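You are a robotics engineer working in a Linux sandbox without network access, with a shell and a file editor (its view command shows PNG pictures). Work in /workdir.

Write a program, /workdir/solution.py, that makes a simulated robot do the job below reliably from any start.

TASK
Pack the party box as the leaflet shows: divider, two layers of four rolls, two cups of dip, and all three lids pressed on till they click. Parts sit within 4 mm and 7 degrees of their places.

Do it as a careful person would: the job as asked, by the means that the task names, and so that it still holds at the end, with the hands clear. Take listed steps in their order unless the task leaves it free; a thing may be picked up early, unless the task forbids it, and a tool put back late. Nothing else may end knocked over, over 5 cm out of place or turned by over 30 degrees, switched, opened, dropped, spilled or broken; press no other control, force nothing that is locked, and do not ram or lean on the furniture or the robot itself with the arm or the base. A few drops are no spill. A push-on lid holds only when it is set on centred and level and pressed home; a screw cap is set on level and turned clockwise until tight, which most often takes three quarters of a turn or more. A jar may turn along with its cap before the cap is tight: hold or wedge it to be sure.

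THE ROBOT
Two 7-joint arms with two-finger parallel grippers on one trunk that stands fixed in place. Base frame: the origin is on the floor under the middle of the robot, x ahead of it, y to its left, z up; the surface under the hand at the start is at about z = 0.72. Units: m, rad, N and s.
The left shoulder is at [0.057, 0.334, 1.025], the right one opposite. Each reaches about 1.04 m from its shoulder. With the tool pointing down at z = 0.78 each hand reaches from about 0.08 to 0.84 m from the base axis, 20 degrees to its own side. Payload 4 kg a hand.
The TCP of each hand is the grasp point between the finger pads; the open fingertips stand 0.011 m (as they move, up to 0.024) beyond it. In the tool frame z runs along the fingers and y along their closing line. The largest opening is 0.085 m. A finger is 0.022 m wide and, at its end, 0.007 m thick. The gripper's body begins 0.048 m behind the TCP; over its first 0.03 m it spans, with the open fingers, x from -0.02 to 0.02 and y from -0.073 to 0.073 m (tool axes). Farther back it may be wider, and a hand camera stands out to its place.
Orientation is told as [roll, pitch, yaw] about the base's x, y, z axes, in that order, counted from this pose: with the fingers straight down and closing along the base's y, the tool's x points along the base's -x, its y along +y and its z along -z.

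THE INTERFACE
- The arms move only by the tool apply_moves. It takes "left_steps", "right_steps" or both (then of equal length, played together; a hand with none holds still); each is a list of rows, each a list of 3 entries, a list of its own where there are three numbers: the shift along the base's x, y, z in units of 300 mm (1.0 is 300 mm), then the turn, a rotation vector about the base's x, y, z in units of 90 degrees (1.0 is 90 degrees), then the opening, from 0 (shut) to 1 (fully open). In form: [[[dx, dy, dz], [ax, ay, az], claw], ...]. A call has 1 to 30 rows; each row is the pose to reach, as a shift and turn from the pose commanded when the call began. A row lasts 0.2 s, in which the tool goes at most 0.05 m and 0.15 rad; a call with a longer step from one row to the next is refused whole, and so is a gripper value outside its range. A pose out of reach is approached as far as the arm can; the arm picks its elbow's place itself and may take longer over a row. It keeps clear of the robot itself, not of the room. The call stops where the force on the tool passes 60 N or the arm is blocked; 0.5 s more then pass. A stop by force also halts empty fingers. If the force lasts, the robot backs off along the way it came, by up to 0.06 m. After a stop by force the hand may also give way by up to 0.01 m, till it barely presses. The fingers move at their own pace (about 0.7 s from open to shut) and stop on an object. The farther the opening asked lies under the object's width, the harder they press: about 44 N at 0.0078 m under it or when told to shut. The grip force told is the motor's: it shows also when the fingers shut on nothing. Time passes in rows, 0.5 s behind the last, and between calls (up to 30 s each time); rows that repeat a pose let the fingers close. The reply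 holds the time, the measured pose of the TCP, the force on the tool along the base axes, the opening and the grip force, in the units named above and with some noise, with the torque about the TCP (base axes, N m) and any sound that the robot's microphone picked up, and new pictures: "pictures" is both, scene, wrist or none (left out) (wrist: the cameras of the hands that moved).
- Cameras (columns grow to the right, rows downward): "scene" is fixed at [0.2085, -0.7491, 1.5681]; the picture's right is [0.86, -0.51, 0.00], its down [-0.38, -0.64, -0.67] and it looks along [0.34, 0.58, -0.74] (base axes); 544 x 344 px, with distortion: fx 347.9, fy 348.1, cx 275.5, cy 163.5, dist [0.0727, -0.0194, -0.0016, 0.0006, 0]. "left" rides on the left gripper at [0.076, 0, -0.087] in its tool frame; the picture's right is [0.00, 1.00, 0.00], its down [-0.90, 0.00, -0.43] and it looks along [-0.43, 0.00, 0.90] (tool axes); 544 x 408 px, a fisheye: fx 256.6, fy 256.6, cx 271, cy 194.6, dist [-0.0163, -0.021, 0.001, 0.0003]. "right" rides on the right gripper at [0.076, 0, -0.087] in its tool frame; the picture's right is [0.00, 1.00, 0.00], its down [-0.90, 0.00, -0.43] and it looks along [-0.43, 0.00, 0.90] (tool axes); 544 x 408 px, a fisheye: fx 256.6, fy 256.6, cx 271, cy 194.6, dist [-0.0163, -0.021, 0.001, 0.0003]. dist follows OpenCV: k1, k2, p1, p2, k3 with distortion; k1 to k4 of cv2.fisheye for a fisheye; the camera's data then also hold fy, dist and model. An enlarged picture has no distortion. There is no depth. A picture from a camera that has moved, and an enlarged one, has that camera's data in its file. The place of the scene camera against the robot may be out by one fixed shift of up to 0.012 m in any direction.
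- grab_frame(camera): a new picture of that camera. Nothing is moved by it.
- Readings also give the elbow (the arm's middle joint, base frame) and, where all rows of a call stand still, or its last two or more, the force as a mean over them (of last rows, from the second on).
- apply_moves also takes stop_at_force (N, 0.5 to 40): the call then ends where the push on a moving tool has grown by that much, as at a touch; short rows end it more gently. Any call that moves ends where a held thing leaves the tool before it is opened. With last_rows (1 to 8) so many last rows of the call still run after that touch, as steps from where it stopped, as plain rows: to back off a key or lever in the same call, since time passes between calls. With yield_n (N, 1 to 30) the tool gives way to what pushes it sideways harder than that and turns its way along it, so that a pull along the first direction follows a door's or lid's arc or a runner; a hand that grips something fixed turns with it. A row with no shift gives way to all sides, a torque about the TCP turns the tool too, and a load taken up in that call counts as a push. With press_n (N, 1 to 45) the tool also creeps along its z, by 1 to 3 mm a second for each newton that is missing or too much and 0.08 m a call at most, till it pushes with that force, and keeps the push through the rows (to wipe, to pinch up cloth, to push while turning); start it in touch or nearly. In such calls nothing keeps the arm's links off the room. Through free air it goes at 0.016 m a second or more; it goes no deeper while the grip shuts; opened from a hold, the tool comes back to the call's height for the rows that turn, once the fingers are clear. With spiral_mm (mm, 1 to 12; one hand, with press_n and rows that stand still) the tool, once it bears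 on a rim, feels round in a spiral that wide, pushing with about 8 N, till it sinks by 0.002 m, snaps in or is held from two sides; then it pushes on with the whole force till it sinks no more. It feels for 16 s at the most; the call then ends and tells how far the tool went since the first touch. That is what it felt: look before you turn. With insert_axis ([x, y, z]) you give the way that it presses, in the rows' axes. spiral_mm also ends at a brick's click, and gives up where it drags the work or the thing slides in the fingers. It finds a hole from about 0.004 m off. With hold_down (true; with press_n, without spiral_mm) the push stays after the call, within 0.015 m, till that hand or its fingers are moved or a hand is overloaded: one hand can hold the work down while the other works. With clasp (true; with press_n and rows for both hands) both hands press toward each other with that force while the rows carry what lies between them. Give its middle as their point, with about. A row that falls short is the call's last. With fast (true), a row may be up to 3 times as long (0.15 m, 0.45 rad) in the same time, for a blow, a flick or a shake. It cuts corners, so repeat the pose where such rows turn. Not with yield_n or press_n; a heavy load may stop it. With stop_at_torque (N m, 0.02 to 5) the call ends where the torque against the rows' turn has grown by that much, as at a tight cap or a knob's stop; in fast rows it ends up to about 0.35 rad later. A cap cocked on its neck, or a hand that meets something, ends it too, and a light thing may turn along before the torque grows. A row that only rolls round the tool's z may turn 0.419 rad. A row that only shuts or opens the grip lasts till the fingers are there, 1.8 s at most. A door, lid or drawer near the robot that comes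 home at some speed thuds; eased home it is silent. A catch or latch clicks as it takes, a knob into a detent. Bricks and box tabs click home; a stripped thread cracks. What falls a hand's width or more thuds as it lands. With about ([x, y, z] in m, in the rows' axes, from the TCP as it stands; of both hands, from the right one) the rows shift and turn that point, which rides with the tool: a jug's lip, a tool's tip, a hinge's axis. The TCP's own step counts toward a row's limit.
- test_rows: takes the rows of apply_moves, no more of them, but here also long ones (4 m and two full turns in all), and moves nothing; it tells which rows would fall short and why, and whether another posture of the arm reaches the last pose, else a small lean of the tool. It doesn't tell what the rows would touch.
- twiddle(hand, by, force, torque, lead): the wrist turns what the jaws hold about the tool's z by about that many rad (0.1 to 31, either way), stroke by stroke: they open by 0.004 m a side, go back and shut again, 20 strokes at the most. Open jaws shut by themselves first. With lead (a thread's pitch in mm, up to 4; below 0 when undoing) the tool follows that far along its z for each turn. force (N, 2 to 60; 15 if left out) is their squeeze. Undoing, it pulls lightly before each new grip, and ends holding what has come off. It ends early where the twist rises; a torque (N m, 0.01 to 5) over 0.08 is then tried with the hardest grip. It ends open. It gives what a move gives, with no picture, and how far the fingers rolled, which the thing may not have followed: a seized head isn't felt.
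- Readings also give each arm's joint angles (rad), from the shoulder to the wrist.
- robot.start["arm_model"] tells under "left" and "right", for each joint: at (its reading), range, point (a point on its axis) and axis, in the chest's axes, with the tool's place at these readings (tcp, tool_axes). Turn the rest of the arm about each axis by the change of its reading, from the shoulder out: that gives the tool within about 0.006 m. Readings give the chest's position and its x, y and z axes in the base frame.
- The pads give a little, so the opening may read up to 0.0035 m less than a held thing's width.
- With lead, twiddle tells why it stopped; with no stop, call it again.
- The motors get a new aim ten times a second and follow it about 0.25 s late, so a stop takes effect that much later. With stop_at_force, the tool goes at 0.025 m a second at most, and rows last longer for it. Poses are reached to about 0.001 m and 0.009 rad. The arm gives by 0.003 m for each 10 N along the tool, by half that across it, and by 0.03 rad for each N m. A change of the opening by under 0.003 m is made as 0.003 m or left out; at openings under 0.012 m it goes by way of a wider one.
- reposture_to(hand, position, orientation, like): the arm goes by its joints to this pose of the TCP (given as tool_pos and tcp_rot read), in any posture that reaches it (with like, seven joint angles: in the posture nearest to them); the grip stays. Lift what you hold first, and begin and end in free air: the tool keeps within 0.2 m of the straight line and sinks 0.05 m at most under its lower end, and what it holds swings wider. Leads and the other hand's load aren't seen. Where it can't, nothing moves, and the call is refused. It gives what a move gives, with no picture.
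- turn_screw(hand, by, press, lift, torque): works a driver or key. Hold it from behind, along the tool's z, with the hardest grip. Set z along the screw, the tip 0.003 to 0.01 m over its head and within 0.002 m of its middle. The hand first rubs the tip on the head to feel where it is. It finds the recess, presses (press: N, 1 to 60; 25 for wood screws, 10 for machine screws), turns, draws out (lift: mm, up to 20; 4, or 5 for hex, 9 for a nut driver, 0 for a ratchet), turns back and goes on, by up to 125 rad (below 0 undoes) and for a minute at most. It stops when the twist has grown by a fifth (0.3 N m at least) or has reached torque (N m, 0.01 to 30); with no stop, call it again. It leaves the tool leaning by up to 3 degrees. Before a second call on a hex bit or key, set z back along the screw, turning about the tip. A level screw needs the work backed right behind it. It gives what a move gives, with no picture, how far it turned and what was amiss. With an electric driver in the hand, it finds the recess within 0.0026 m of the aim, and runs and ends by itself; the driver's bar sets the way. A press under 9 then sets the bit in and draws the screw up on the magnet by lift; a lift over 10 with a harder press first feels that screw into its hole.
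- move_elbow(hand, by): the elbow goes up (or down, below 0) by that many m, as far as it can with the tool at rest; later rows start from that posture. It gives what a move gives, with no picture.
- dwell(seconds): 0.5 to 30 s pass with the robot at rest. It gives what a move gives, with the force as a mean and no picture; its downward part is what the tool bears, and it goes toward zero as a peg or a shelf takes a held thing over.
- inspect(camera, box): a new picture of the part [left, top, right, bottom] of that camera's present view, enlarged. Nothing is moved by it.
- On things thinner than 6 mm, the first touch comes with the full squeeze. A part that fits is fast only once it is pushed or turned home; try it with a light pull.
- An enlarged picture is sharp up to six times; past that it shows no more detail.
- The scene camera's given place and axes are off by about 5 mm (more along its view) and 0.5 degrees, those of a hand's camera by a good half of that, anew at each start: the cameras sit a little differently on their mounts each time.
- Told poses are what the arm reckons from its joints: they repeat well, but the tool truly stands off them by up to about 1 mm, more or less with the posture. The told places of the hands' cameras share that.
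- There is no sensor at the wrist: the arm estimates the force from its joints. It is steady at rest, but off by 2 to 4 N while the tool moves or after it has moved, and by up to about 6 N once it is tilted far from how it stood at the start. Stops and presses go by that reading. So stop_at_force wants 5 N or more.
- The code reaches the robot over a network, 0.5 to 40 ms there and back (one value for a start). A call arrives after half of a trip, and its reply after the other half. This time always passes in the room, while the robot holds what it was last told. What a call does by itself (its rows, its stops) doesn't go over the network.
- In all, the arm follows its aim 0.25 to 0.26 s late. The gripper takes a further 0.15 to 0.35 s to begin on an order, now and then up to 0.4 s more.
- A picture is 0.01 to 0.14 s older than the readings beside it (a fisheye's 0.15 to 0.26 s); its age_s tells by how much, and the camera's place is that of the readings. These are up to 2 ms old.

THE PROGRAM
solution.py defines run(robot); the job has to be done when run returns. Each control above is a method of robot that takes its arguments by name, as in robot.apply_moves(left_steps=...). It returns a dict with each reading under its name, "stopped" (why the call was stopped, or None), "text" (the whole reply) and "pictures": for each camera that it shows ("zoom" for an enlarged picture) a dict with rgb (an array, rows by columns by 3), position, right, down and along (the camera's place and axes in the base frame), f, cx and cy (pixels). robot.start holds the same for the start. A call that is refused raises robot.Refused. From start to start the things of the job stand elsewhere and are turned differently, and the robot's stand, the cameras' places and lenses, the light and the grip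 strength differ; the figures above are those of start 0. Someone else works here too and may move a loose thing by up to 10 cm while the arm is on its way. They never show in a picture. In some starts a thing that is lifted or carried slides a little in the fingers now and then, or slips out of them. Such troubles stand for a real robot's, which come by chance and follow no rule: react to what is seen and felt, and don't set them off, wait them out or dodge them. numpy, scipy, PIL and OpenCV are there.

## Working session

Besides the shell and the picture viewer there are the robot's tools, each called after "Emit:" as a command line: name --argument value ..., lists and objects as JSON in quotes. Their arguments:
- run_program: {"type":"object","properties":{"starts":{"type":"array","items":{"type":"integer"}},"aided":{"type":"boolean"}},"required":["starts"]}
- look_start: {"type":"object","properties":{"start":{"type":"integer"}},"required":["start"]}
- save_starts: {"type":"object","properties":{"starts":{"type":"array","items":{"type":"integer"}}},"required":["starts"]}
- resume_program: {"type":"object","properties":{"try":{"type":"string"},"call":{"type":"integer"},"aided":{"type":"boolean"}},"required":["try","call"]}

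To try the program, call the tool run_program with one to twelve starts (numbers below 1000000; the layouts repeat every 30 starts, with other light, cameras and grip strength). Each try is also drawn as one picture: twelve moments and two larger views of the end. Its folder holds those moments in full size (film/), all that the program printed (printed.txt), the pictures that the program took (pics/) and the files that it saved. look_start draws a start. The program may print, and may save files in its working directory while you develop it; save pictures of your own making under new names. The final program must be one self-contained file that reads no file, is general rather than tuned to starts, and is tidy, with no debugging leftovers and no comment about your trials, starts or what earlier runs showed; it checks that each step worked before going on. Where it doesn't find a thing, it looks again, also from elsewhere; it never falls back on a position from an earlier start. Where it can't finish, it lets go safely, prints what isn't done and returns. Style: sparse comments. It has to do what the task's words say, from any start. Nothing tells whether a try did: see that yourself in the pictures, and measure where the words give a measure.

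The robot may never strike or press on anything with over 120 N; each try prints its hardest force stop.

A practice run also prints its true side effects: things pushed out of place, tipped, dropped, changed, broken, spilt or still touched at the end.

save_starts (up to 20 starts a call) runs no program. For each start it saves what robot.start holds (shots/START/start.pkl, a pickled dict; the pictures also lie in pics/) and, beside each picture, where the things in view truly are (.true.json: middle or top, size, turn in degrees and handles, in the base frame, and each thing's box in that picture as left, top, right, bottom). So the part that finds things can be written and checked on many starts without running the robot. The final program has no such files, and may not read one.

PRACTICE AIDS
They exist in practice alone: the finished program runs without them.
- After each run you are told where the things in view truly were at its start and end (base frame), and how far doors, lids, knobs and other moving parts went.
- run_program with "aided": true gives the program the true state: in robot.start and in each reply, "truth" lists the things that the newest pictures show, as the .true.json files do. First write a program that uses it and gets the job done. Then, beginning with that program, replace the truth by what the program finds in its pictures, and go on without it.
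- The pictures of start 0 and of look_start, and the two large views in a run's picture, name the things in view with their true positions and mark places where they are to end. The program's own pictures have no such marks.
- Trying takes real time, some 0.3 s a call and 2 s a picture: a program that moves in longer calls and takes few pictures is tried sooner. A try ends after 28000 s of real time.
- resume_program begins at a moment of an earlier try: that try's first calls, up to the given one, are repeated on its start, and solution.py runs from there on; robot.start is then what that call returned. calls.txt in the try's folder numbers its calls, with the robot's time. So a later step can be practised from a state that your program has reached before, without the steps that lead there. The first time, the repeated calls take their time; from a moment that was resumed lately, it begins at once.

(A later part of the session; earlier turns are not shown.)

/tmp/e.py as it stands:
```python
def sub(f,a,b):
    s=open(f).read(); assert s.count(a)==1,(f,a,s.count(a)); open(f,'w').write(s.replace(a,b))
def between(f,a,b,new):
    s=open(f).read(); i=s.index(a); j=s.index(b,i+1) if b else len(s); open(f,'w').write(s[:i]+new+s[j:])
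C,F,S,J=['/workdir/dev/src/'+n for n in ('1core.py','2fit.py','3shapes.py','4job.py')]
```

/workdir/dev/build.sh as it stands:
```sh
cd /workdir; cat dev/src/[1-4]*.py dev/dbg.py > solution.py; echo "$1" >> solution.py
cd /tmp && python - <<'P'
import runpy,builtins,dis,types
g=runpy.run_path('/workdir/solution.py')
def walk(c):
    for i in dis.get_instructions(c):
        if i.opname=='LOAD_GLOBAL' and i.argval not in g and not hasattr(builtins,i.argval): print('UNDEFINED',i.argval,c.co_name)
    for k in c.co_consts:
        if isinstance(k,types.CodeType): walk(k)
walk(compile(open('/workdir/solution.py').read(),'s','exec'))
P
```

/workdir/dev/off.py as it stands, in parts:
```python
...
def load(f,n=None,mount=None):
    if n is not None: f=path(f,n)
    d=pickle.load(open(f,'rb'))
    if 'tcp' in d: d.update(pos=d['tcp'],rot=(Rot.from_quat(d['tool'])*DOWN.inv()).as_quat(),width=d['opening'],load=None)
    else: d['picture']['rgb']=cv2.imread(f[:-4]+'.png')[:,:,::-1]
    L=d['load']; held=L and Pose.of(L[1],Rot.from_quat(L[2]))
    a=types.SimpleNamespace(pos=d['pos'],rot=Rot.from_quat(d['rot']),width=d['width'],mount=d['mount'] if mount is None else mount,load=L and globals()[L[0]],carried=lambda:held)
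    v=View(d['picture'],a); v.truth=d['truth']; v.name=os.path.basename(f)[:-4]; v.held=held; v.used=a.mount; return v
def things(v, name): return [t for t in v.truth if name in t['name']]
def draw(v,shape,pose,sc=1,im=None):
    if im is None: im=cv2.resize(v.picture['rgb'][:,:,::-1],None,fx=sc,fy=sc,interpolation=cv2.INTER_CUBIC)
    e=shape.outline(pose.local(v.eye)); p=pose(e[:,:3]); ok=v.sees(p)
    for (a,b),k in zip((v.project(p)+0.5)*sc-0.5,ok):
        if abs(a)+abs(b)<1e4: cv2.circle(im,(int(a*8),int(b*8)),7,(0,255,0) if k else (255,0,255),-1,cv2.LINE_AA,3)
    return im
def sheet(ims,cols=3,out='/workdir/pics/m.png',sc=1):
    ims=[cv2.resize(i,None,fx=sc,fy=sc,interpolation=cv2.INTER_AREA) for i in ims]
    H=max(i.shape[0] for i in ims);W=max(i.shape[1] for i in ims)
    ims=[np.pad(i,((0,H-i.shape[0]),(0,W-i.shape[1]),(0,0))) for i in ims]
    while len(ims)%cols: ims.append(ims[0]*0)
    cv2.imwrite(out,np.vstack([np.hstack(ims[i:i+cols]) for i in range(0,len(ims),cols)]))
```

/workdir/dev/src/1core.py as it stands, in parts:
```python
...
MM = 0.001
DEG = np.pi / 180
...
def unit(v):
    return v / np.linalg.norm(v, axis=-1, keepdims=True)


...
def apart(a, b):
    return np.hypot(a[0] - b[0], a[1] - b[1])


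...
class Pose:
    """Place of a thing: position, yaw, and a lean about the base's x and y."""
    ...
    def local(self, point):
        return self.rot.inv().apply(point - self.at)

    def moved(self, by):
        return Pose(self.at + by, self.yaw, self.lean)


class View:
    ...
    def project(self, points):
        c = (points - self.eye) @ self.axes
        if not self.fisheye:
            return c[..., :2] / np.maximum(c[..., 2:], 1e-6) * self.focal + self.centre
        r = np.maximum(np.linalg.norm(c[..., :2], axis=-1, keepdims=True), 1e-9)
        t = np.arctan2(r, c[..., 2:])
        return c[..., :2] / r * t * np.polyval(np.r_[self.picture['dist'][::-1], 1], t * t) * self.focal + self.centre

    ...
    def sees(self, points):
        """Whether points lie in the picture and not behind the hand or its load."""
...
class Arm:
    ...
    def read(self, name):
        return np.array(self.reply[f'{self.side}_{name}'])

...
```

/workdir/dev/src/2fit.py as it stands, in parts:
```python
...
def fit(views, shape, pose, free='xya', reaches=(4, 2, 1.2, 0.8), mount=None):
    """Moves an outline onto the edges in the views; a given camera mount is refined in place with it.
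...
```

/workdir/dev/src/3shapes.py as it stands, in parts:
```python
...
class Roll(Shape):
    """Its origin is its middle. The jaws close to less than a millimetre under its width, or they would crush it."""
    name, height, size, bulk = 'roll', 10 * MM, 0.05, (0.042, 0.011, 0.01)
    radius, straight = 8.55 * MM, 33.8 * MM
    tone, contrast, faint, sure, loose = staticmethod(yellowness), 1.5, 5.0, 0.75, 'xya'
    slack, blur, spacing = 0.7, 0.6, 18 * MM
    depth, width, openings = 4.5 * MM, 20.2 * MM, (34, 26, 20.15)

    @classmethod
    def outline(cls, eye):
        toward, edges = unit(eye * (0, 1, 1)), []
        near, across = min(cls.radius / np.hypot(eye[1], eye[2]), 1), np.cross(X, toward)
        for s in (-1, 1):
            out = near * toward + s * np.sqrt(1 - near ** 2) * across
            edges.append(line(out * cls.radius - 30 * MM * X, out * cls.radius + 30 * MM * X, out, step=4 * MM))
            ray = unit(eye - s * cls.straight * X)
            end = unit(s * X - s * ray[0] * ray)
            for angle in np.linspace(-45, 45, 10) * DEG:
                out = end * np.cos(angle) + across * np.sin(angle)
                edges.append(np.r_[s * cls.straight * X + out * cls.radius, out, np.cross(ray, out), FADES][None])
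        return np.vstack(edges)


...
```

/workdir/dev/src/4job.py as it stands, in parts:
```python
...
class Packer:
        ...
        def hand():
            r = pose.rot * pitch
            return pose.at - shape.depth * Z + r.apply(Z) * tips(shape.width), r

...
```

```bash
cd /workdir; ls runs/036_start3 | sed -n 50,90p | tr '\n' ' '; cat > /tmp/a.py <<'E'
exec(open('/workdir/dev/off.py').read())
ims=[]
for f in ['runs/036_start0/030*.pkl','runs/036_start0/032*.pkl','runs/036_start22/037*.pkl','runs/036_start22/036*.pkl']:
    v=load(glob.glob(f)[0])
    ts=things(v,'roll')
    c=v.hand.at
    t=min(ts,key=lambda t:apart(t['centre'],c))
    print(t)
    p=Pose(t['centre'],t['yaw']*DEG)
    print(p, fit([v],Roll,p,'xya',(3,1.5,1)))
    im=draw(v,Roll,p,4)
    uv=v.project(p.at[None])[0]*4
    x,y=int(uv[0]),int(uv[1])
    ims.append(im[max(y-420,0):y+420,max(x-220,0):x+220])
sheet(ims,4)
E
python /tmp/a.py
```

```text
025r_examine.png 026r_pick.pkl 026r_pick.png 027r_examine.pkl 027r_examine.png 028r_approach.pkl 028r_approach.png 029r_examine.pkl 029r_examine.png 030r_examine.pkl 030r_examine.png 031r_pick.pkl 031r_pick.png 032r_examine.pkl 032r_examine.png 033r_examine.pkl 033r_examine.png 034r_examine.pkl 034r_examine.png 035r_examine.pkl 035r_examine.png 036r_pick.pkl 036r_pick.png 037r_examine.pkl 037r_examine.png 038r_approach.pkl 038r_approach.png 039r_examine.pkl 039r_examine.png 040r_survey.pkl 040r_survey.png 041r_survey.pkl 041r_survey.png 042r_examine.pkl 042r_examine.png 043r_examine.pkl 043r_examine.png 044r_examine.pkl 044r_examine.png 045r_examine.pkl 045r_examine.png {'name': 'fried party roll', 'centre': [0.56, 0.11, 0.734], 'size': [0.084, 0.021, 0.02], 'yaw': 0.0, 'tilt': 0, 'foot_top_z': [0.724, 0.744]}
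[560.00 110.00 734.00 a0.00 s0.00] [560.35 107.70 734.00 a-0.21 s0.70]
{'name': 'fried party roll', 'centre': [0.56, 0.165, 0.734], 'size': [0.084, 0.021, 0.02], 'yaw': 0.0, 'tilt': 0, 'foot_top_z': [0.724, 0.744]}
[560.00 165.00 734.00 a0.00 s0.00] [559.49 163.96 734.00 a0.11 s0.67]
{'name': 'fried party roll', 'centre': [0.554, 0.007, 0.734], 'size': [0.084, 0.021, 0.02], 'yaw': 1.0, 'tilt': 0, 'foot_top_z': [0.724, 0.744]}
[554.00 7.00 734.00 a1.00 s0.00] [552.92 6.78 734.00 a0.95 s0.67]
{'name': 'fried party roll', 'centre': [0.554, 0.007, 0.734], 'size': [0.084, 0.021, 0.02], 'yaw': 1.0, 'tilt': 0, 'foot_top_z': [0.724, 0.744]}
[554.00 7.00 734.00 a1.00 s0.00] [553.13 7.10 734.00 a1.04 s0.78]
```

View /workdir/pics/m.png

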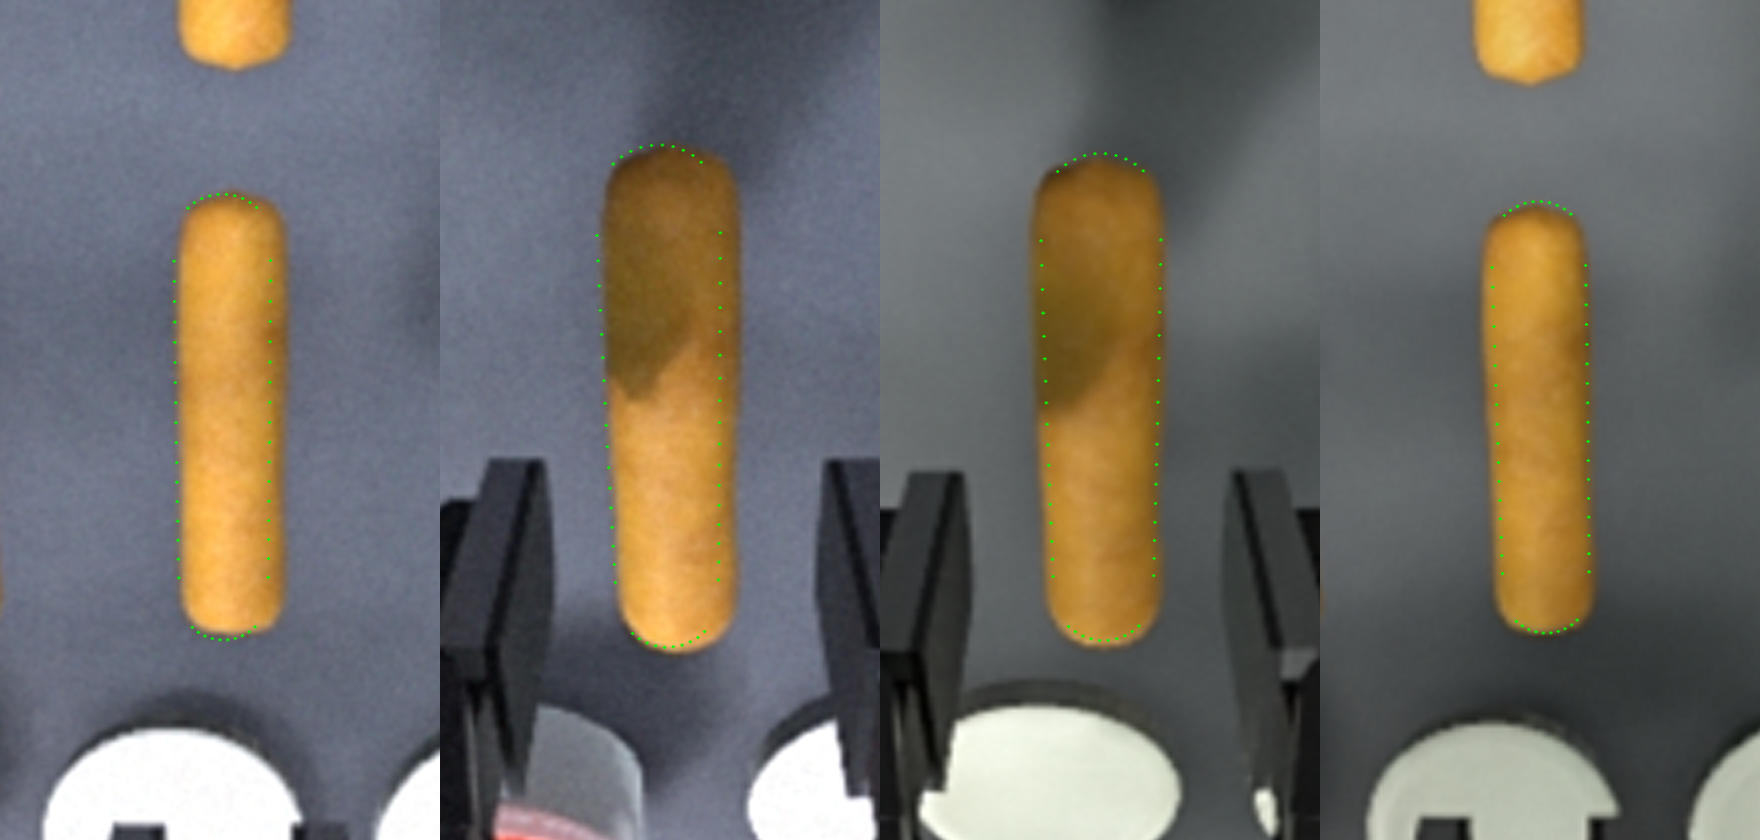

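```bash
cd /workdir; grep -l "CHECK roll" runs/*/log.txt; grep -h "roll" runs/036_start7/log.txt | cut -c1-150 | head -30;  grep -h "CHECK roll\|held roll" runs/036_start3/log.txt runs/029*/log.txt| cut -c1-150 | head -30; cat > /tmp/a.py <<'E'
exec(open('/workdir/dev/off.py').read())
import collections
c=collections.Counter()
for f in glob.glob('runs/0[23]*/*.pkl'):
    try: d=pickle.load(open(f,'rb'))
    except: continue
    if isinstance(d,dict) and d.get('load') and d['load'][0]=='Roll': c[f.split('/')[1]]+=1
print(c)
E
python /tmp/a.py
```

```text
runs/029_start0/log.txt
runs/029_start14/log.txt
runs/029_start3/log.txt
runs/036_start3/log.txt
027 == roll 1 of layer 1 149.4
027 sighted roll 10 [[622.1 277.9 734.0 a2.0 s1.00], [623.3 222.6 734.0 a0.9 s1.00], [624.3 167.5 734.0 a1.0 s1.00], [620.9 333.2 734.0 a1.8 s1.00], [
028 search roll 0.19 [516.1 164.0 734.0 a0.9 s0.81] [[512.3 331.7 734.0 a0.6 s1.00], [513.5 275.5 734.0 a0.6 s0.94], [623.7 222.2 734.0 a0.1 s0.90], [
029 near roll [515.4 163.7 734.0 a180.9 s0.69] [-0.7 -0.3  0. ] pitch 0
029 SLIP roll [0.5158 0.1638 0.7831] False
030 search roll 0.19 [516.1 164.2 734.0 a181.0 s0.80] [[512.3 331.7 734.0 a0.5 s1.00], [623.7 222.0 734.0 a0.1 s1.00], [513.6 275.5 734.0 a0.6 s0.94],
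031 near roll [515.2 163.8 734.0 a180.8 s0.67] [-0.8 -0.5  0. ] pitch 0
031 SLIP roll [0.5156 0.1647 0.7836] False
032 search roll 0.19 [515.9 164.0 734.0 a181.0 s0.80] [[513.4 275.5 734.0 a0.6 s1.00], [512.1 331.5 734.0 a0.6 s0.98], [623.3 224.6 734.0 a7.1 s0.90],
033 near roll [515.2 163.8 734.0 a180.9 s0.67] [-0.6 -0.3  0. ] pitch 0
033 SLIP roll [0.5159 0.165  0.7841] False
034 search roll 0.19 [516.0 163.9 734.0 a181.0 s0.72] [[513.6 275.7 734.0 a0.6 s1.00], [512.3 331.7 734.0 a0.6 s1.00], [623.6 224.8 734.0 a7.1 s0.90],
035 near roll [515.2 163.9 734.0 a180.8 s0.69] [-0.8 -0.2  0. ] pitch 0
035 SLIP roll [0.5153 0.1642 0.7839] False
036 search roll 0.19 [516.0 164.1 734.0 a181.0 s0.65] [[513.5 275.8 734.0 a0.6 s1.00], [512.2 331.7 734.0 a0.6 s1.00], [623.5 224.8 734.0 a7.0 s0.90],
037 near roll [515.1 163.9 734.0 a180.8 s0.67] [-0.8 -0.3  0. ] pitch 0
037 SLIP roll [0.5161 0.1644 0.7829] False
038 search roll 0.19 [516.2 163.9 734.0 a181.0 s0.78] [[513.7 275.6 734.0 a0.5 s0.98], [512.4 331.6 734.0 a0.4 s0.94], [623.7 223.8 734.0 a4.7 s0.91],
039 near roll [515.3 163.8 734.0 a180.8 s0.65] [-0.9 -0.2  0. ] pitch 0
039 SLIP roll [0.5155 0.1644 0.7834] False
040 search roll 0.19 [515.9 164.2 734.0 a181.0 s0.78] [[512.2 331.5 734.0 a0.5 s1.00], [513.4 275.4 734.0 a0.5 s0.96], [623.5 222.1 734.0 a0.1 s0.95],
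041 near roll [515.3 163.7 734.0 a180.9 s0.67] [-0.6 -0.5  0. ] pitch 0
041 SLIP roll [0.5162 0.1649 0.7834] False
039 CHECK roll [-13.2  -0.2 -46. ] [0.  0.  1.8] 1.0 true (-14 -1 -46 a2 t72)
030 held roll [ 11.3   0.7 -15.8] [ -0.  -11.2   0. ] 0.95
032 CHECK roll [-10.6   5.9 -53.7] [ 0.   0.  -1.2] 1.0
037 held roll [ 13.5  -1.3 -16.4] [-0.  -7.7  0.5] 1.0
039 CHECK roll [ 20.6  -0.7 -54.6] [0.  0.  0.5] 0.65
045 held roll [  6.9  -0.1 -11.6] [-0.  -9.   0.5] 1.0
047 CHECK roll [ 52.4   4.6 -53.2] [ 0.   0.  -0.4] 1.0
055 held roll [  6.    0.4 -10.6] [-0.  -8.8  0.5] 1.0
057 CHECK roll [ 85.8  -2.1 -53.4] [0.  0.  0.1] 1.0
076 held roll [ 14.1  -1.4 -18.8] [-0.  -9.3  0.6] 1.0
078 CHECK roll [-12.7   2.3 -21.3] [ 0.   0.  -1.2] 0.61
041 held roll [ 11.    0.8 -15.1] [-0.  -9.7  0. ] 1.0
043 CHECK roll [ -9.6  -8.3 -53.1] [0.  0.  2.4] 1.0
046 held roll [  7.7  -0.  -12.6] [-0.  -9.2  0.2] 1.0
048 CHECK roll [ 22.1   3.7 -55.2] [0.  0.  1.7] 1.0
051 held roll [ 14.7   0.4 -20.2] [  0.  -12.8  -0.1] 1.0
053 CHECK roll [ 54.4 -10.6 -54.2] [0.  0.  3.8] 1.0
056 held roll [ 10.5   0.7 -15.3] [  0.  -10.1  -0. ] 1.0
058 CHECK roll [ 87.3  -2.  -54.8] [0.  0.  0.3] 1.0
072 held roll [  8.2   0.4 -13.6] [ 0.  -9.9 -0. ] 1.0
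074 CHECK roll [ -9.8   6.9 -27.8] [ 0.   0.  -0.7] 1.0
077 held roll [  8.    0.4 -13.3] [ 0.  -9.6 -0. ] 1.0
079 CHECK roll [ 20.8  -6.6 -24.6] [0.  0.  1.4] 1.0
082 held roll [  5.6  -0.7 -11.6] [ 0.  -8.4  0.4] 1.0
084 CHECK roll [ 51.7   0.  -27.5] [ 0.   0.  -1.7] 1.0
087 held roll [  8.9  -0.9 -13.9] [ -0.  -10.1   0.7] 1.0
089 CHECK roll [ 84.8   2.3 -26.3] [ 0.   0.  -0.2] 1.0
030 held roll [ 10.1   0.7 -14.7] [  0.  -10.4  -0.1] 1.0
032 CHECK roll [-11.   -8.4 -52.7] [0.  0.  4.7] 1.0
035 held roll [  9.7   1.  -13.4] [ 0.  -8.3 -0.4] 1.0
Counter({'029_start14': 16, '029_start0': 10, '029_start3': 8, '036_start3': 2})
```

```bash
cd /workdir; cat > /tmp/a.py <<'E'
exec(open('/workdir/dev/off.py').read())
def make(a,b,s):
    class R(Roll):
        @classmethod
        def outline(cls, eye):
            sc=np.array([1,a/b,1]); cls.radius=b*MM; cls.straight=s*MM
            e=Roll.outline.__func__(cls, eye/sc)
            e[:,:3]*=sc
            return e
    return R
sets={'tray':[], 'pick':[], 'far':[], 'held':[]}
for f in sorted(glob.glob('runs/036_*/*.pkl')):
    v=load(f)
    if v.held is not None:
        if 'Roll' in str(pickle.load(open(f,'rb'))['load'][0]): sets['held'].append((v,v.held))
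        continue
    if not v.truth: continue
    ts=[t for t in things(v,'roll') if abs(t['centre'][2]-0.734)<0.0005]
    if not ts: continue
    k='pick' if 'pick' in f else 'far' if 'survey' in f else 'tray'
    for t in ts:
        p=Pose(t['centre'],t['yaw']*DEG)
        if k!='far' and apart(p.at,v.hand.at)>0.08: continue
        if v.sees(p(Roll.outline(p.local(v.eye))[:,:3])).mean()>0.8: sets[k].append((v,p))
for f in sorted(glob.glob('runs/029_*/*.pkl')):
    d=pickle.load(open(f,'rb'))
    if d['load'] and d['load'][0]=='Roll' and 'examine' in f: v=load(f); sets['held'].append((v,v.held))
for k in sets: print(k,len(sets[k])); sets[k]=sets[k][::max(1,len(sets[k])//14)]
for a,b,s in ((8.55,8.55,33.8),(9.7,9.7,33),(9.3,9.3,33),(9.3,8.55,33.8),(9.8,8.55,33.8),(9.8,8,34.3),(10.1,8.3,34)):
    R=make(a,b,s); out=[]
    for k in sets:
        r=[fit([v],R,p,'xya',(3,1.5,1)) for v,p in sets[k]]
        sc=[x.score for x in r]; e=np.array([p.local(x.at) for x,(v,p) in zip(r,sets[k])])/MM
        out.append(f'{k} {np.mean(sc):.2f}/{np.min(sc):.2f} dx{e[:,0].mean():.1f}')
    print(a,b,s,*out,sep='  ')
ims=[draw(v,make(9.8,8.55,33.8),p,2) for v,p in sets['held'][:12:3]]
sheet([i[100:800,300:800] for i in ims],4)
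E
python /tmp/a.py
```

```text
tray 119
pick 30
far 113
held 19
8.55  8.55  33.8  tray 0.78/0.59 dx-0.8  pick 0.67/0.63 dx-1.6  far 0.90/0.81 dx-0.8  held 0.96/0.83 dx0.3
9.7  9.7  33  tray 0.88/0.81 dx-1.1  pick 1.00/0.96 dx-1.6  far 0.82/0.72 dx-0.2  held 0.68/0.59 dx0.2
9.3  9.3  33  tray 0.98/0.85 dx-0.8  pick 1.00/1.00 dx-1.6  far 0.90/0.81 dx-0.8  held 0.85/0.69 dx0.1
9.3  8.55  33.8  tray 0.96/0.81 dx-0.8  pick 1.00/1.00 dx-1.7  far 0.87/0.81 dx-0.7  held 0.85/0.67 dx0.3
9.8  8.55  33.8  tray 0.94/0.81 dx-0.9  pick 1.00/1.00 dx-1.6  far 0.85/0.81 dx-0.7  held 0.69/0.59 dx0.3
9.8  8  34.3  tray 0.96/0.81 dx-0.9  pick 1.00/1.00 dx-1.7  far 0.85/0.81 dx-0.7  held 0.69/0.59 dx0.4
10.1  8.3  34  tray 0.92/0.80 dx-1.0  pick 0.93/0.87 dx-1.7  far 0.85/0.72 dx-0.6  held 0.66/0.56 dx0.4
```

View /workdir/pics/m.png

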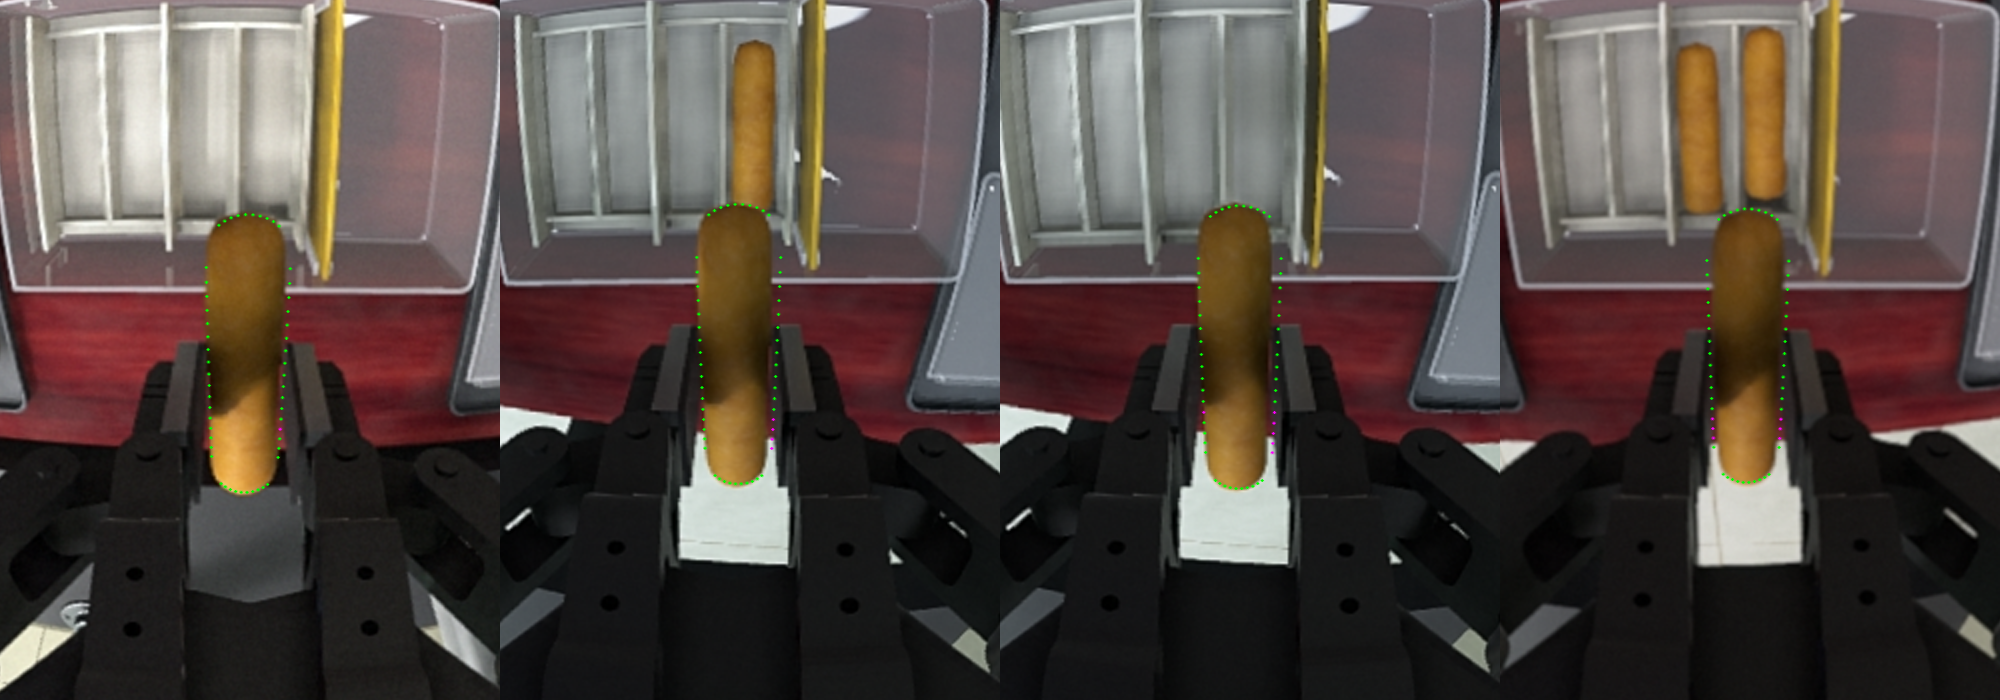

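```bash
cd /workdir; python - <<'E'
s=open('/tmp/a.py').read()
s=s[:s.index('for a,b,s in ((8.55')]
s+='''
for b,s,z,sl in ((9.0,33.3,0,1.0),(9.0,33.3,1.2,1.0),(9.0,32.8,1.2,1.0),(9.1,33.3,1.2,0.9),(8.9,33.3,1.6,1.1)):
    R=make(b,b,s); R.slack=sl; out=[]
    for k in sets:
        r=[fit([v],R,p.moved(z*MM*Z),'xya',(3,1.5,1)) for v,p in sets[k]]
        sc=[x.score for x in r]; e=np.array([p.local(x.at) for x,(v,p) in zip(r,sets[k])])/MM
        out.append(f'{k} {np.mean(sc):.2f}/{np.min(sc):.2f} dx{e[:,0].mean():.1f}±{e[:,0].std():.1f} y±{e[:,1].std():.1f}')
    print(b,s,z,sl,*out,sep='  ')
'''
open('/tmp/b.py','w').write(s)
E
python /tmp/b.py
```

```text
tray 119
pick 30
far 113
held 19
9.0  33.3  0  1.0  tray 1.00/0.94 dx-0.7±0.8 y±1.1  pick 1.00/1.00 dx-1.6±1.0 y±0.8  far 0.97/0.81 dx-0.7±1.6 y±2.0  held 0.97/0.90 dx0.2±0.3 y±0.6
9.0  33.3  1.2  1.0  tray 0.98/0.87 dx-0.6±0.8 y±1.0  pick 1.00/1.00 dx-1.0±0.9 y±0.8  far 0.93/0.81 dx-1.1±1.6 y±1.4  held 0.97/0.84 dx-0.5±0.3 y±0.6
9.0  32.8  1.2  1.0  tray 1.00/1.00 dx-0.4±0.8 y±1.0  pick 1.00/1.00 dx-0.9±0.9 y±0.8  far 1.00/1.00 dx-1.1±1.5 y±1.4  held 0.97/0.86 dx-0.6±0.3 y±0.6
9.1  33.3  1.2  0.9  tray 0.92/0.83 dx-0.7±0.8 y±1.0  pick 1.00/1.00 dx-1.0±0.9 y±0.8  far 0.88/0.81 dx-1.0±1.9 y±1.4  held 0.93/0.68 dx-0.5±0.3 y±0.6
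8.9  33.3  1.6  1.1  tray 0.99/0.91 dx-0.5±0.8 y±1.0  pick 1.00/1.00 dx-0.8±0.9 y±0.8  far 0.97/0.81 dx-1.2±1.5 y±1.3  held 0.97/0.88 dx-0.8±0.3 y±0.6
```

```bash
cd /workdir; python - <<'E'
exec(open('/tmp/e.py').read())
sub(S,"radius, straight = 8.55 * MM, 33.8 * MM","radius, straight, axis = 9 * MM, 32.8 * MM, 1.2 * MM * Z")
sub(S,"slack, blur, spacing = 0.7, 0.6, 18 * MM","slack, blur, spacing = 1.0, 0.6, 18 * MM")
sub(S,"        toward, edges = unit(eye * (0, 1, 1)), []\n","        eye = eye - cls.axis\n        toward, edges = unit(eye * (0, 1, 1)), []\n")
sub(S,"FADES][None])\n        return np.vstack(edges)","FADES][None])\n        return np.vstack(edges) + np.r_[cls.axis, np.zeros(7)]")
E
bash dev/build.sh ""
```

```text
(no output)
```

Emit:
run_program --starts '[0,3,22]' --aided true

```text
start 0: the program ran to its end; ended at 728 s after 570 calls; force stops 0; side effects: none; picture: runs/037_start0/film.png
truly, at the start (base frame, m): party box middle [0.577, -0.145, 0.751], turned -84.0 degrees; divider middle [0.505, -0.537, 0.751], turned -90.0 degrees; fluted liner middle [0.668, -0.345, 0.737], turned -90.0 degrees; fried party roll middle [0.667, 0.275, 0.734], turned 0.0 degrees; fried party roll middle [0.667, 0.22, 0.734], turned 0.0 degrees; fried party roll middle [0.667, 0.165, 0.734], turned 0.0 degrees; fried party roll middle [0.667, 0.11, 0.734], turned 0.0 degrees; fluted liner middle [0.668, -0.495, 0.737], turned -90.0 degrees; fried party roll middle [0.56, 0.275, 0.734], turned 0.0 degrees; fried party roll middle [0.56, 0.22, 0.734], turned 0.0 degrees; fried party roll middle [0.56, 0.165, 0.734], turned 0.0 degrees; fried party roll middle [0.56, 0.11, 0.734], turned 0.0 degrees; dip cup middle [0.468, 0.269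, 0.742], turned -90.0 degrees; dip cup middle [0.468, 0.196, 0.742], turned -90.0 degrees; cup lid middle [0.468, 0.123, 0.728], turned -90.0 degrees; cup lid middle [0.468, 0.05, 0.728], turned -90.0 degrees
truly, at the end (base frame, m): party box middle [0.581, -0.143, 0.751], turned -83.0 degrees; divider middle [0.585, -0.178, 0.751], turned -83.0 degrees; fluted liner middle [0.576, -0.111, 0.737], turned -83.0 degrees; fried party roll middle [0.571, -0.063, 0.762], turned 7.0 degrees; fried party roll middle [0.577, -0.124, 0.762], turned 6.0 degrees; fluted liner middle [0.579, -0.109, 0.763], turned -83.0 degrees; fried party roll middle [0.574, -0.094, 0.762], turned 7.0 degrees; fried party roll middle [0.582, -0.157, 0.762], turned 7.0 degrees; dip cup middle [0.56, -0.215, 0.742], turned -116.0 degrees; dip cup middle [0.619, -0.207, 0.742], turned -50.0 degrees; cup lid middle [0.619, -0.207, 0.758], turned -38.0 degrees; cup lid middle [0.56, -0.215, 0.758], turned -26.0 degrees; party box lid middle [0.581, -0.143, 0.789], turned -83.0 degrees
The box is packed and all three lids clicked.

start 3: the program ran to its end; ended at 613 s after 560 calls; force stops 0; side effects: none; picture: runs/037_start3/film.png
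truly, at the start (base frame, m): party box middle [0.385, -0.13, 0.751], turned -90.0 degrees; divider middle [0.307, -0.529, 0.751], turned -88.0 degrees; fluted liner middle [0.464, -0.332, 0.737], turned -88.0 degrees; fried party roll middle [0.458, 0.274, 0.734], turned 1.0 degrees; fried party roll middle [0.459, 0.219, 0.734], turned 1.0 degrees; fried party roll middle [0.46, 0.164, 0.734], turned 1.0 degrees; fried party roll middle [0.461, 0.109, 0.734], turned 1.0 degrees; fluted liner middle [0.469, -0.482, 0.737], turned -88.0 degrees; fried party roll middle [0.351, 0.273, 0.734], turned 1.0 degrees; fried party roll middle [0.352, 0.218, 0.734], turned 1.0 degrees; fried party roll middle [0.353, 0.163, 0.734], turned 1.0 degrees; fried party roll middle [0.354, 0.108, 0.734], turned 1.0 degrees; dip cup middle [0.259, 0.266, 0.742], turned -89.0 degrees; dip cup middle [0.26, 0.193, 0.742], turned -89.0 degrees; cup lid middle [0.261, 0.12, 0.728], turned -89.0 degrees; cup lid middle [0.262, 0.047, 0.728], turned -89.0 degrees
truly, at the end (base frame, m): party box middle [0.386, -0.13, 0.751], turned -90.0 degrees; divider middle [0.386, -0.165, 0.751], turned -90.0 degrees; fluted liner middle [0.385, -0.094, 0.737], turned -90.0 degrees; fried party roll middle [0.387, -0.049, 0.762], turned 0.0 degrees; fried party roll middle [0.386, -0.11, 0.762], turned 0.0 degrees; fluted liner middle [0.385, -0.094, 0.763], turned -90.0 degrees; fried party roll middle [0.389, -0.081, 0.762], turned 0.0 degrees; fried party roll middle [0.386, -0.142, 0.762], turned 0.0 degrees; dip cup middle [0.259, 0.266, 0.742], turned -89.0 degrees; dip cup middle [0.416, -0.198, 0.742], turned -56.0 degrees; cup lid middle [0.261, 0.12, 0.728], turned -89.0 degrees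; cup lid middle [0.262, 0.047, 0.728], turned -89.0 degrees; party box lid middle [0.303, -0.379, 0.737], turned -88.0 degrees; cooling tray middle [0.373, 0.158, 0.726], turned -89.0 degrees; pastry brush middle [0.495, 0.44, 0.726], turned -94.0 degrees
Stopped: the cup could not be put in its place. Not done: cup 2, cup lid 1, cup lid 2, box lid
The arm could not be drawn back: the left arm was stopped: stopped in row 3 (left hand): the arm was blocked (forearm on something outside); the commanded pose is now the measured one

start 22: the program ran to its end; ended at 809 s after 601 calls; force stops 0; side effects: none; picture: runs/037_start22/film.png
truly, at the start (base frame, m): party box middle [0.559, -0.242, 0.751], turned -97.0 degrees; divider middle [0.505, -0.637, 0.751], turned -90.0 degrees; fluted liner middle [0.668, -0.445, 0.737], turned -90.0 degrees; fried party roll middle [0.657, 0.175, 0.734], turned 1.0 degrees; fried party roll middle [0.658, 0.12, 0.734], turned 1.0 degrees; fried party roll middle [0.66, 0.065, 0.734], turned 1.0 degrees; fried party roll middle [0.661, 0.01, 0.734], turned 1.0 degrees; fluted liner middle [0.668, -0.595, 0.737], turned -90.0 degrees; fried party roll middle [0.55, 0.172, 0.734], turned 1.0 degrees; fried party roll middle [0.551, 0.117, 0.734], turned 1.0 degrees; fried party roll middle [0.553, 0.062, 0.734], turned 1.0 degrees; fried party roll middle [0.554, 0.007, 0.734], turned 1.0 degrees; dip cup middle [0.458, 0.164, 0.742], turned -89.0 degrees; dip cup middle [0.46, 0.091, 0.742], turned -89.0 degrees; cup lid middle [0.462, 0.018, 0.728], turned -89.0 degrees; cup lid middle [0.463, -0.055, 0.728], turned -89.0 degrees
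truly, at the end (base frame, m): party box middle [0.565, -0.243, 0.751], turned -97.0 degrees; divider middle [0.561, -0.278, 0.751], turned -97.0 degrees; fluted liner middle [0.571, -0.208, 0.737], turned -97.0 degrees; fried party roll middle [0.575, -0.16, 0.762], turned -7.0 degrees; fried party roll middle [0.572, -0.194, 0.762], turned -7.0 degrees; fried party roll middle [0.567, -0.224, 0.762], turned -6.0 degrees; fluted liner middle [0.569, -0.208, 0.763], turned -97.0 degrees; fried party roll middle [0.563, -0.256, 0.762], turned -7.0 degrees; dip cup middle [0.527, -0.307, 0.742], turned -83.0 degrees; dip cup middle [0.587, -0.314, 0.742], turned -63.0 degrees; cup lid middle [0.527, -0.307, 0.758], turned -141.0 degrees; cup lid middle [0.587, -0.314, 0.758], turned -38.0 degrees; party box lid middle [0.565, -0.243, 0.789], turned -97.0 degrees
The box is packed and all three lids clicked.
```

```bash
cd /workdir; cut -c1-150 runs/037_start0/log.txt | grep -v "grip\|  top\|near " ; echo; cut -c1-150 runs/037_start3/log.txt | sed -n '/== cup 1/,$p'
```

```text
000 == finding the box 0.0
001 sighted box 1 [[577.7 -144.4 782.5 a96.3 s1.00]]
007 mount right [1.6 0.5 2.2] [ 0.09 -0.08  0.02] [577.4 -146.2 782.0 a96.2 s1.00] [1. 1. 1. 1. 1. 1.]
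007 ribs [[90, 90, 90, 90, 90, 90], [-6, -12, -4, -22, -6, -4]]
013 mount left [ 1.8  3.5 -3. ] [-0.23 -0.   -0.09] [578.3 -143.0 782.0 a96.5 s0.99] [1.   1.   1.   1.   0.98 1.  ]
013 ribs [[90, 90, 90, 90, 90, 90], [0, -5, -6, -1, -1, -1]]
013 == divider 41.7
013 sighted divider 0 []
015 sighted divider 1 [[504.2 -537.8 778.0 a-0.0 s1.00]]
018 box [577.5 -146.4 782.0 a96.3 s0.99] 3.4862569292586585
019 lowered -1.8 [-0.6  2.3 -0.1] False
021   try 0.0 0.0 762.0 in
021 STOP stopped in row 14 (right hand): the force on the tool changed by as much as was asked; the commanded pose now 
021 lowered 4.6 [-0.8  1.4  0.2] True
022 CHECK divider [-35.8   0.3  -4. ] [0.  0.  0.2] 0.91 true (-35 0 -31 a0 t0)
022 == liner 1 128.8
022 sighted liner 2 [[668.2 -344.9 750.0 a-0.3 s0.90], [667.3 -495.0 751.4 a-0.2 s0.80]]
025 held liner [-0.5  0.8  1.5] [-0.  -0.2 -0.2] 0.91
026 lowered 1.4 [-1.8 -0.6  4. ] False
027 CHECK liner [ 34.9   0.4 -31.4] [-0.2 -0.2 -0.1] 0.89 true (35 -0 -45 a0 t0)
027 == roll 1 of layer 1 159.3
027 sighted roll 10 [[667.7 108.7 734.0 a0.1 s1.00], [560.6 164.3 734.0 a0.1 s1.00], [668.1 274.1 734.0 a-0.0 s1.00], [560.5 109.1 734.0 a-0.1 s1.00],
032 CHECK roll [-12.7  -0.6 -46. ] [ 0.   0.  -0.2] 1.0 true (-12 -2 -46 a-1 t36)
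032 == roll 2 of layer 1 184.9
033 search roll 0.19 [521.7 -542.7 734.0 a-0.4 s0.00] [[477.3 -674.0 734.0 a4.2 s0.78], [477.4 -701.9 734.0 a5.1 s0.78]]
034 search roll 0.19 [477.0 -679.4 734.0 a2.7 s0.59] []
035 search roll 0.34 [477.6 -678.5 734.0 a3.3 s0.39] []
036 search roll 0.19 [479.8 -679.2 734.0 a1.7 s0.35] []
037 search roll 0.34 [486.3 -680.5 734.0 a1.1 s0.48] [[463.6 -652.3 734.0 a2.9 s0.81]]
038 search roll 0.19 [464.4 -652.3 734.0 a3.0 s0.59] []
039 search roll 0.34 [474.0 -652.3 734.0 a2.8 s0.43] []
042 box [579.1 -143.4 782.0 a96.7 s1.00] 3.1871806495044113
042 held roll [-1.5 -0.7  0. ] [0. 0. 0.] 1.0
044 CHECK roll [ 19.5   1.  -46. ] [ 0.   0.  -0.2] 1.0 true (19 1 -46 a-1 t0)
044 == roll 3 of layer 1 234.8
049 CHECK roll [ 46.5   0.2 -46. ] [ 0.   0.  -0.1] 1.0 true (46 -1 -46 a-1 t18)
050   box [-1.05 -0.05] -0.03 0.73
050   nudge [ 4.  -0.2] touch -1.9 False [-0.5 -0.1  1.4]
051 CHECK roll [ 49.1   0.2 -46. ] [ 0.   0.  -0.1] 1.0 true (49 -1 -46 a-1 t0)
051 == roll 4 of layer 1 272.0
056 CHECK roll [ 81.5   0.7 -46. ] [ 0.   0.  -0.2] 1.0 true (81 0 -46 a-1 t36)
056 == liner 2 299.1
059 box [578.2 -146.4 782.0 a96.4 s1.00] 3.592717881093688
060 lowered 1.1 [-2.8  0.7  5. ] False
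061 CHECK liner [34.6 -0.3 -5.2] [-0.1 -0.1  0. ] 0.99 true (32 1 -45 a-1 t0) (34 -0 -19 a0 t0)
061 == roll 1 of layer 2 332.3
064 box [579.2 -142.9 782.0 a96.7 s1.00] 3.461463437145343
066 CHECK roll [-13.3   3.1 -20. ] [ 0.   0.  -0.4] 1.0 true (-14 3 -20 a-1 t9) (-13 -1 -46 a-1 t36)
067   nudge [ 1.7 -3.1] touch -1.5 False [-1.3  1.   1. ]
068 CHECK roll [-13.    1.2 -20. ] [0.  0.  0.1] 1.0 true (-14 1 -20 a0 t0) (-13 -1 -46 a-1 t36)
068 == roll 2 of layer 2 372.3
073 CHECK roll [ 20.1   1.7 -20. ] [ 0.   0.  -0.7] 1.0 true (19 2 -20 a-1 t0) (19 1 -46 a-1 t0)
073 == roll 3 of layer 2 396.5
078 CHECK roll [ 50.6   0.8 -20. ] [ 0.  0. -0.] 1.0 true (50 -0 -20 a0 t0) (48 -1 -46 a-1 t0)
078 == roll 4 of layer 2 423.9
082   box [-0.96 -0.16] 0.02 0.65
083 CHECK roll [ 81.1   0.5 -20. ] [ 0.  0. -0.] 1.0 true (81 -1 -20 a0 t0) (81 0 -46 a-1 t36)
083 == cup 1 451.2
083 sighted cup 2 [[468.6 195.2 760.0 a0.0 s0.91], [468.5 269.0 760.0 a0.0 s0.89]]
086 box [578.2 -146.2 782.0 a96.4 s0.99] 3.3564643152736315
088 release [-68.3 -30.  -31.1] [0. 0.]
090 cup [-68.02 -30.84] 0.98
090 == cup 2 487.7
095 release [-68.6  30.  -30. ] [0.2 0.2]
097 cup [-68.33  29.39] 0.99
097 == cup lid 1 520.7
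097 sighted cup lid 1 [[468.4 122.0 733.0 a0.0 s0.96]]
103 cup [-68.05 -30.8 ] 1.0
104   box [1.13 0.03] -0.01 0.81
106   box [-1.11 -0.01] -0.0 0.9
107 lid [-68.  -30.9   4.3] [0. 0.] 1.0
108 HEARD snap
108   push -2.6 [-7.5 -0.4 21.2] True
109   box [-0.68 -1.33] 0.28 0.89
110 lid [-67.9 -30.6   3.2] [-0.  0.] 1.0
110 == cup lid 2 580.4
112 sighted cup lid 1 [[468.4 49.3 733.0 a0.0 s0.82]]
116 held cup lid [ 1.3  0.8 -0.3] [ 1.2  0.1 -0. ] 0.82
118 cup [-68.36  29.46] 1.0
122 lid [-68.   29.3   4.3] [ 0. -0.] 1.0
123 HEARD snap
123   push -2.4 [-4.3 -0.5 19.1] True
125 lid [-68.2  29.6   3.2] [0. 0.] 1.0
125 == box lid 658.1
125 sighted box lid 1 [[504.3 -386.7 747.4 a89.8 s0.87]]
126 search box lid 0.19 [504.6 -389.1 747.4 a89.9 s0.53] [[504.5 -388.2 749.2 a89.8 s0.99]]
129 lowered 1.4 [-1.7  2.8  4.7] False
130 CHECK box lid [-0.3 -2.  17.9] [0.8 0.2 0.1] 0.95 true
131 HEARD snap
131   push 1.2 [-6.6 -1.8 19.8] True
132 search box 0.19 [580.7 -144.3 782.0 a96.8 s0.82] [[580.9 -144.8 782.8 a96.8 s0.98]]
132 CHECK box lid [-0.4 -1.  17.2] [ 0.1 -0.   0. ] 0.99 true

074 == cup 1 410.2
074 sighted cup 2 [[258.8 193.0 760.0 a0.0 s0.92], [258.0 266.7 760.0 a0.0 s0.85]]
076   top 0.4
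076 near cup [258.9 192.3 760.0 a150.0 s0.94] [-0.   0.7  0. ] pitch 0
076 grip 0.0489 12.9
079 release [-68.7 -29.7 -31.2] [-0. -0.]
081 cup [-68.53 -30.44] 0.97
081 == cup 2 439.7
083   top 0.0
083 near cup [257.3 265.5 760.0 a180.0 s0.99] [-0.6  0.4  0. ] pitch 0
083 grip 0.0465 0.2
083 SLIP cup [0.2642 0.2634 0.7824] False
085   top 0.6
085 near cup [257.2 265.0 760.0 a195.0 s0.99] [-0.2 -0.5  0. ] pitch 0
085 grip 0.0465 0.1
085 SLIP cup [0.2644 0.2629 0.7825] False
087   top -0.1
087 near cup [257.7 265.4 760.0 a195.0 s0.99] [0.1 0.1 0. ] pitch 0
087 grip 0.0465 0.1
087 SLIP cup [0.2642 0.2628 0.7825] False
089   top 0.2
089 near cup [257.4 265.4 760.0 a180.0 s0.99] [-0.2  0.2  0. ] pitch 0
089 grip 0.0465 0.1
089 SLIP cup [0.2647 0.2634 0.7825] False
091   top -0.2
091 near cup [257.6 265.9 760.0 a180.0 s0.99] [-0.1  0.5  0. ] pitch 0
091 grip 0.0465 0.0
091 SLIP cup [0.2649 0.2637 0.7827] False
093   top 0.1
093 near cup [257.4 265.0 760.0 a180.0 s1.00] [-0.3 -0.5  0. ] pitch 0
093 grip 0.0465 0.1
093 SLIP cup [0.264  0.2631 0.7827] False
095   top -0.1
095 near cup [257.5 265.5 760.0 a180.0 s0.99] [0.  0.2 0. ] pitch 0
095 grip 0.0465 0.1
095 SLIP cup [0.2642 0.2634 0.783 ] False
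095 STOP stopped in row 3 (left hand): the arm was blocked (forearm on something outside); the commanded pose is now th
```

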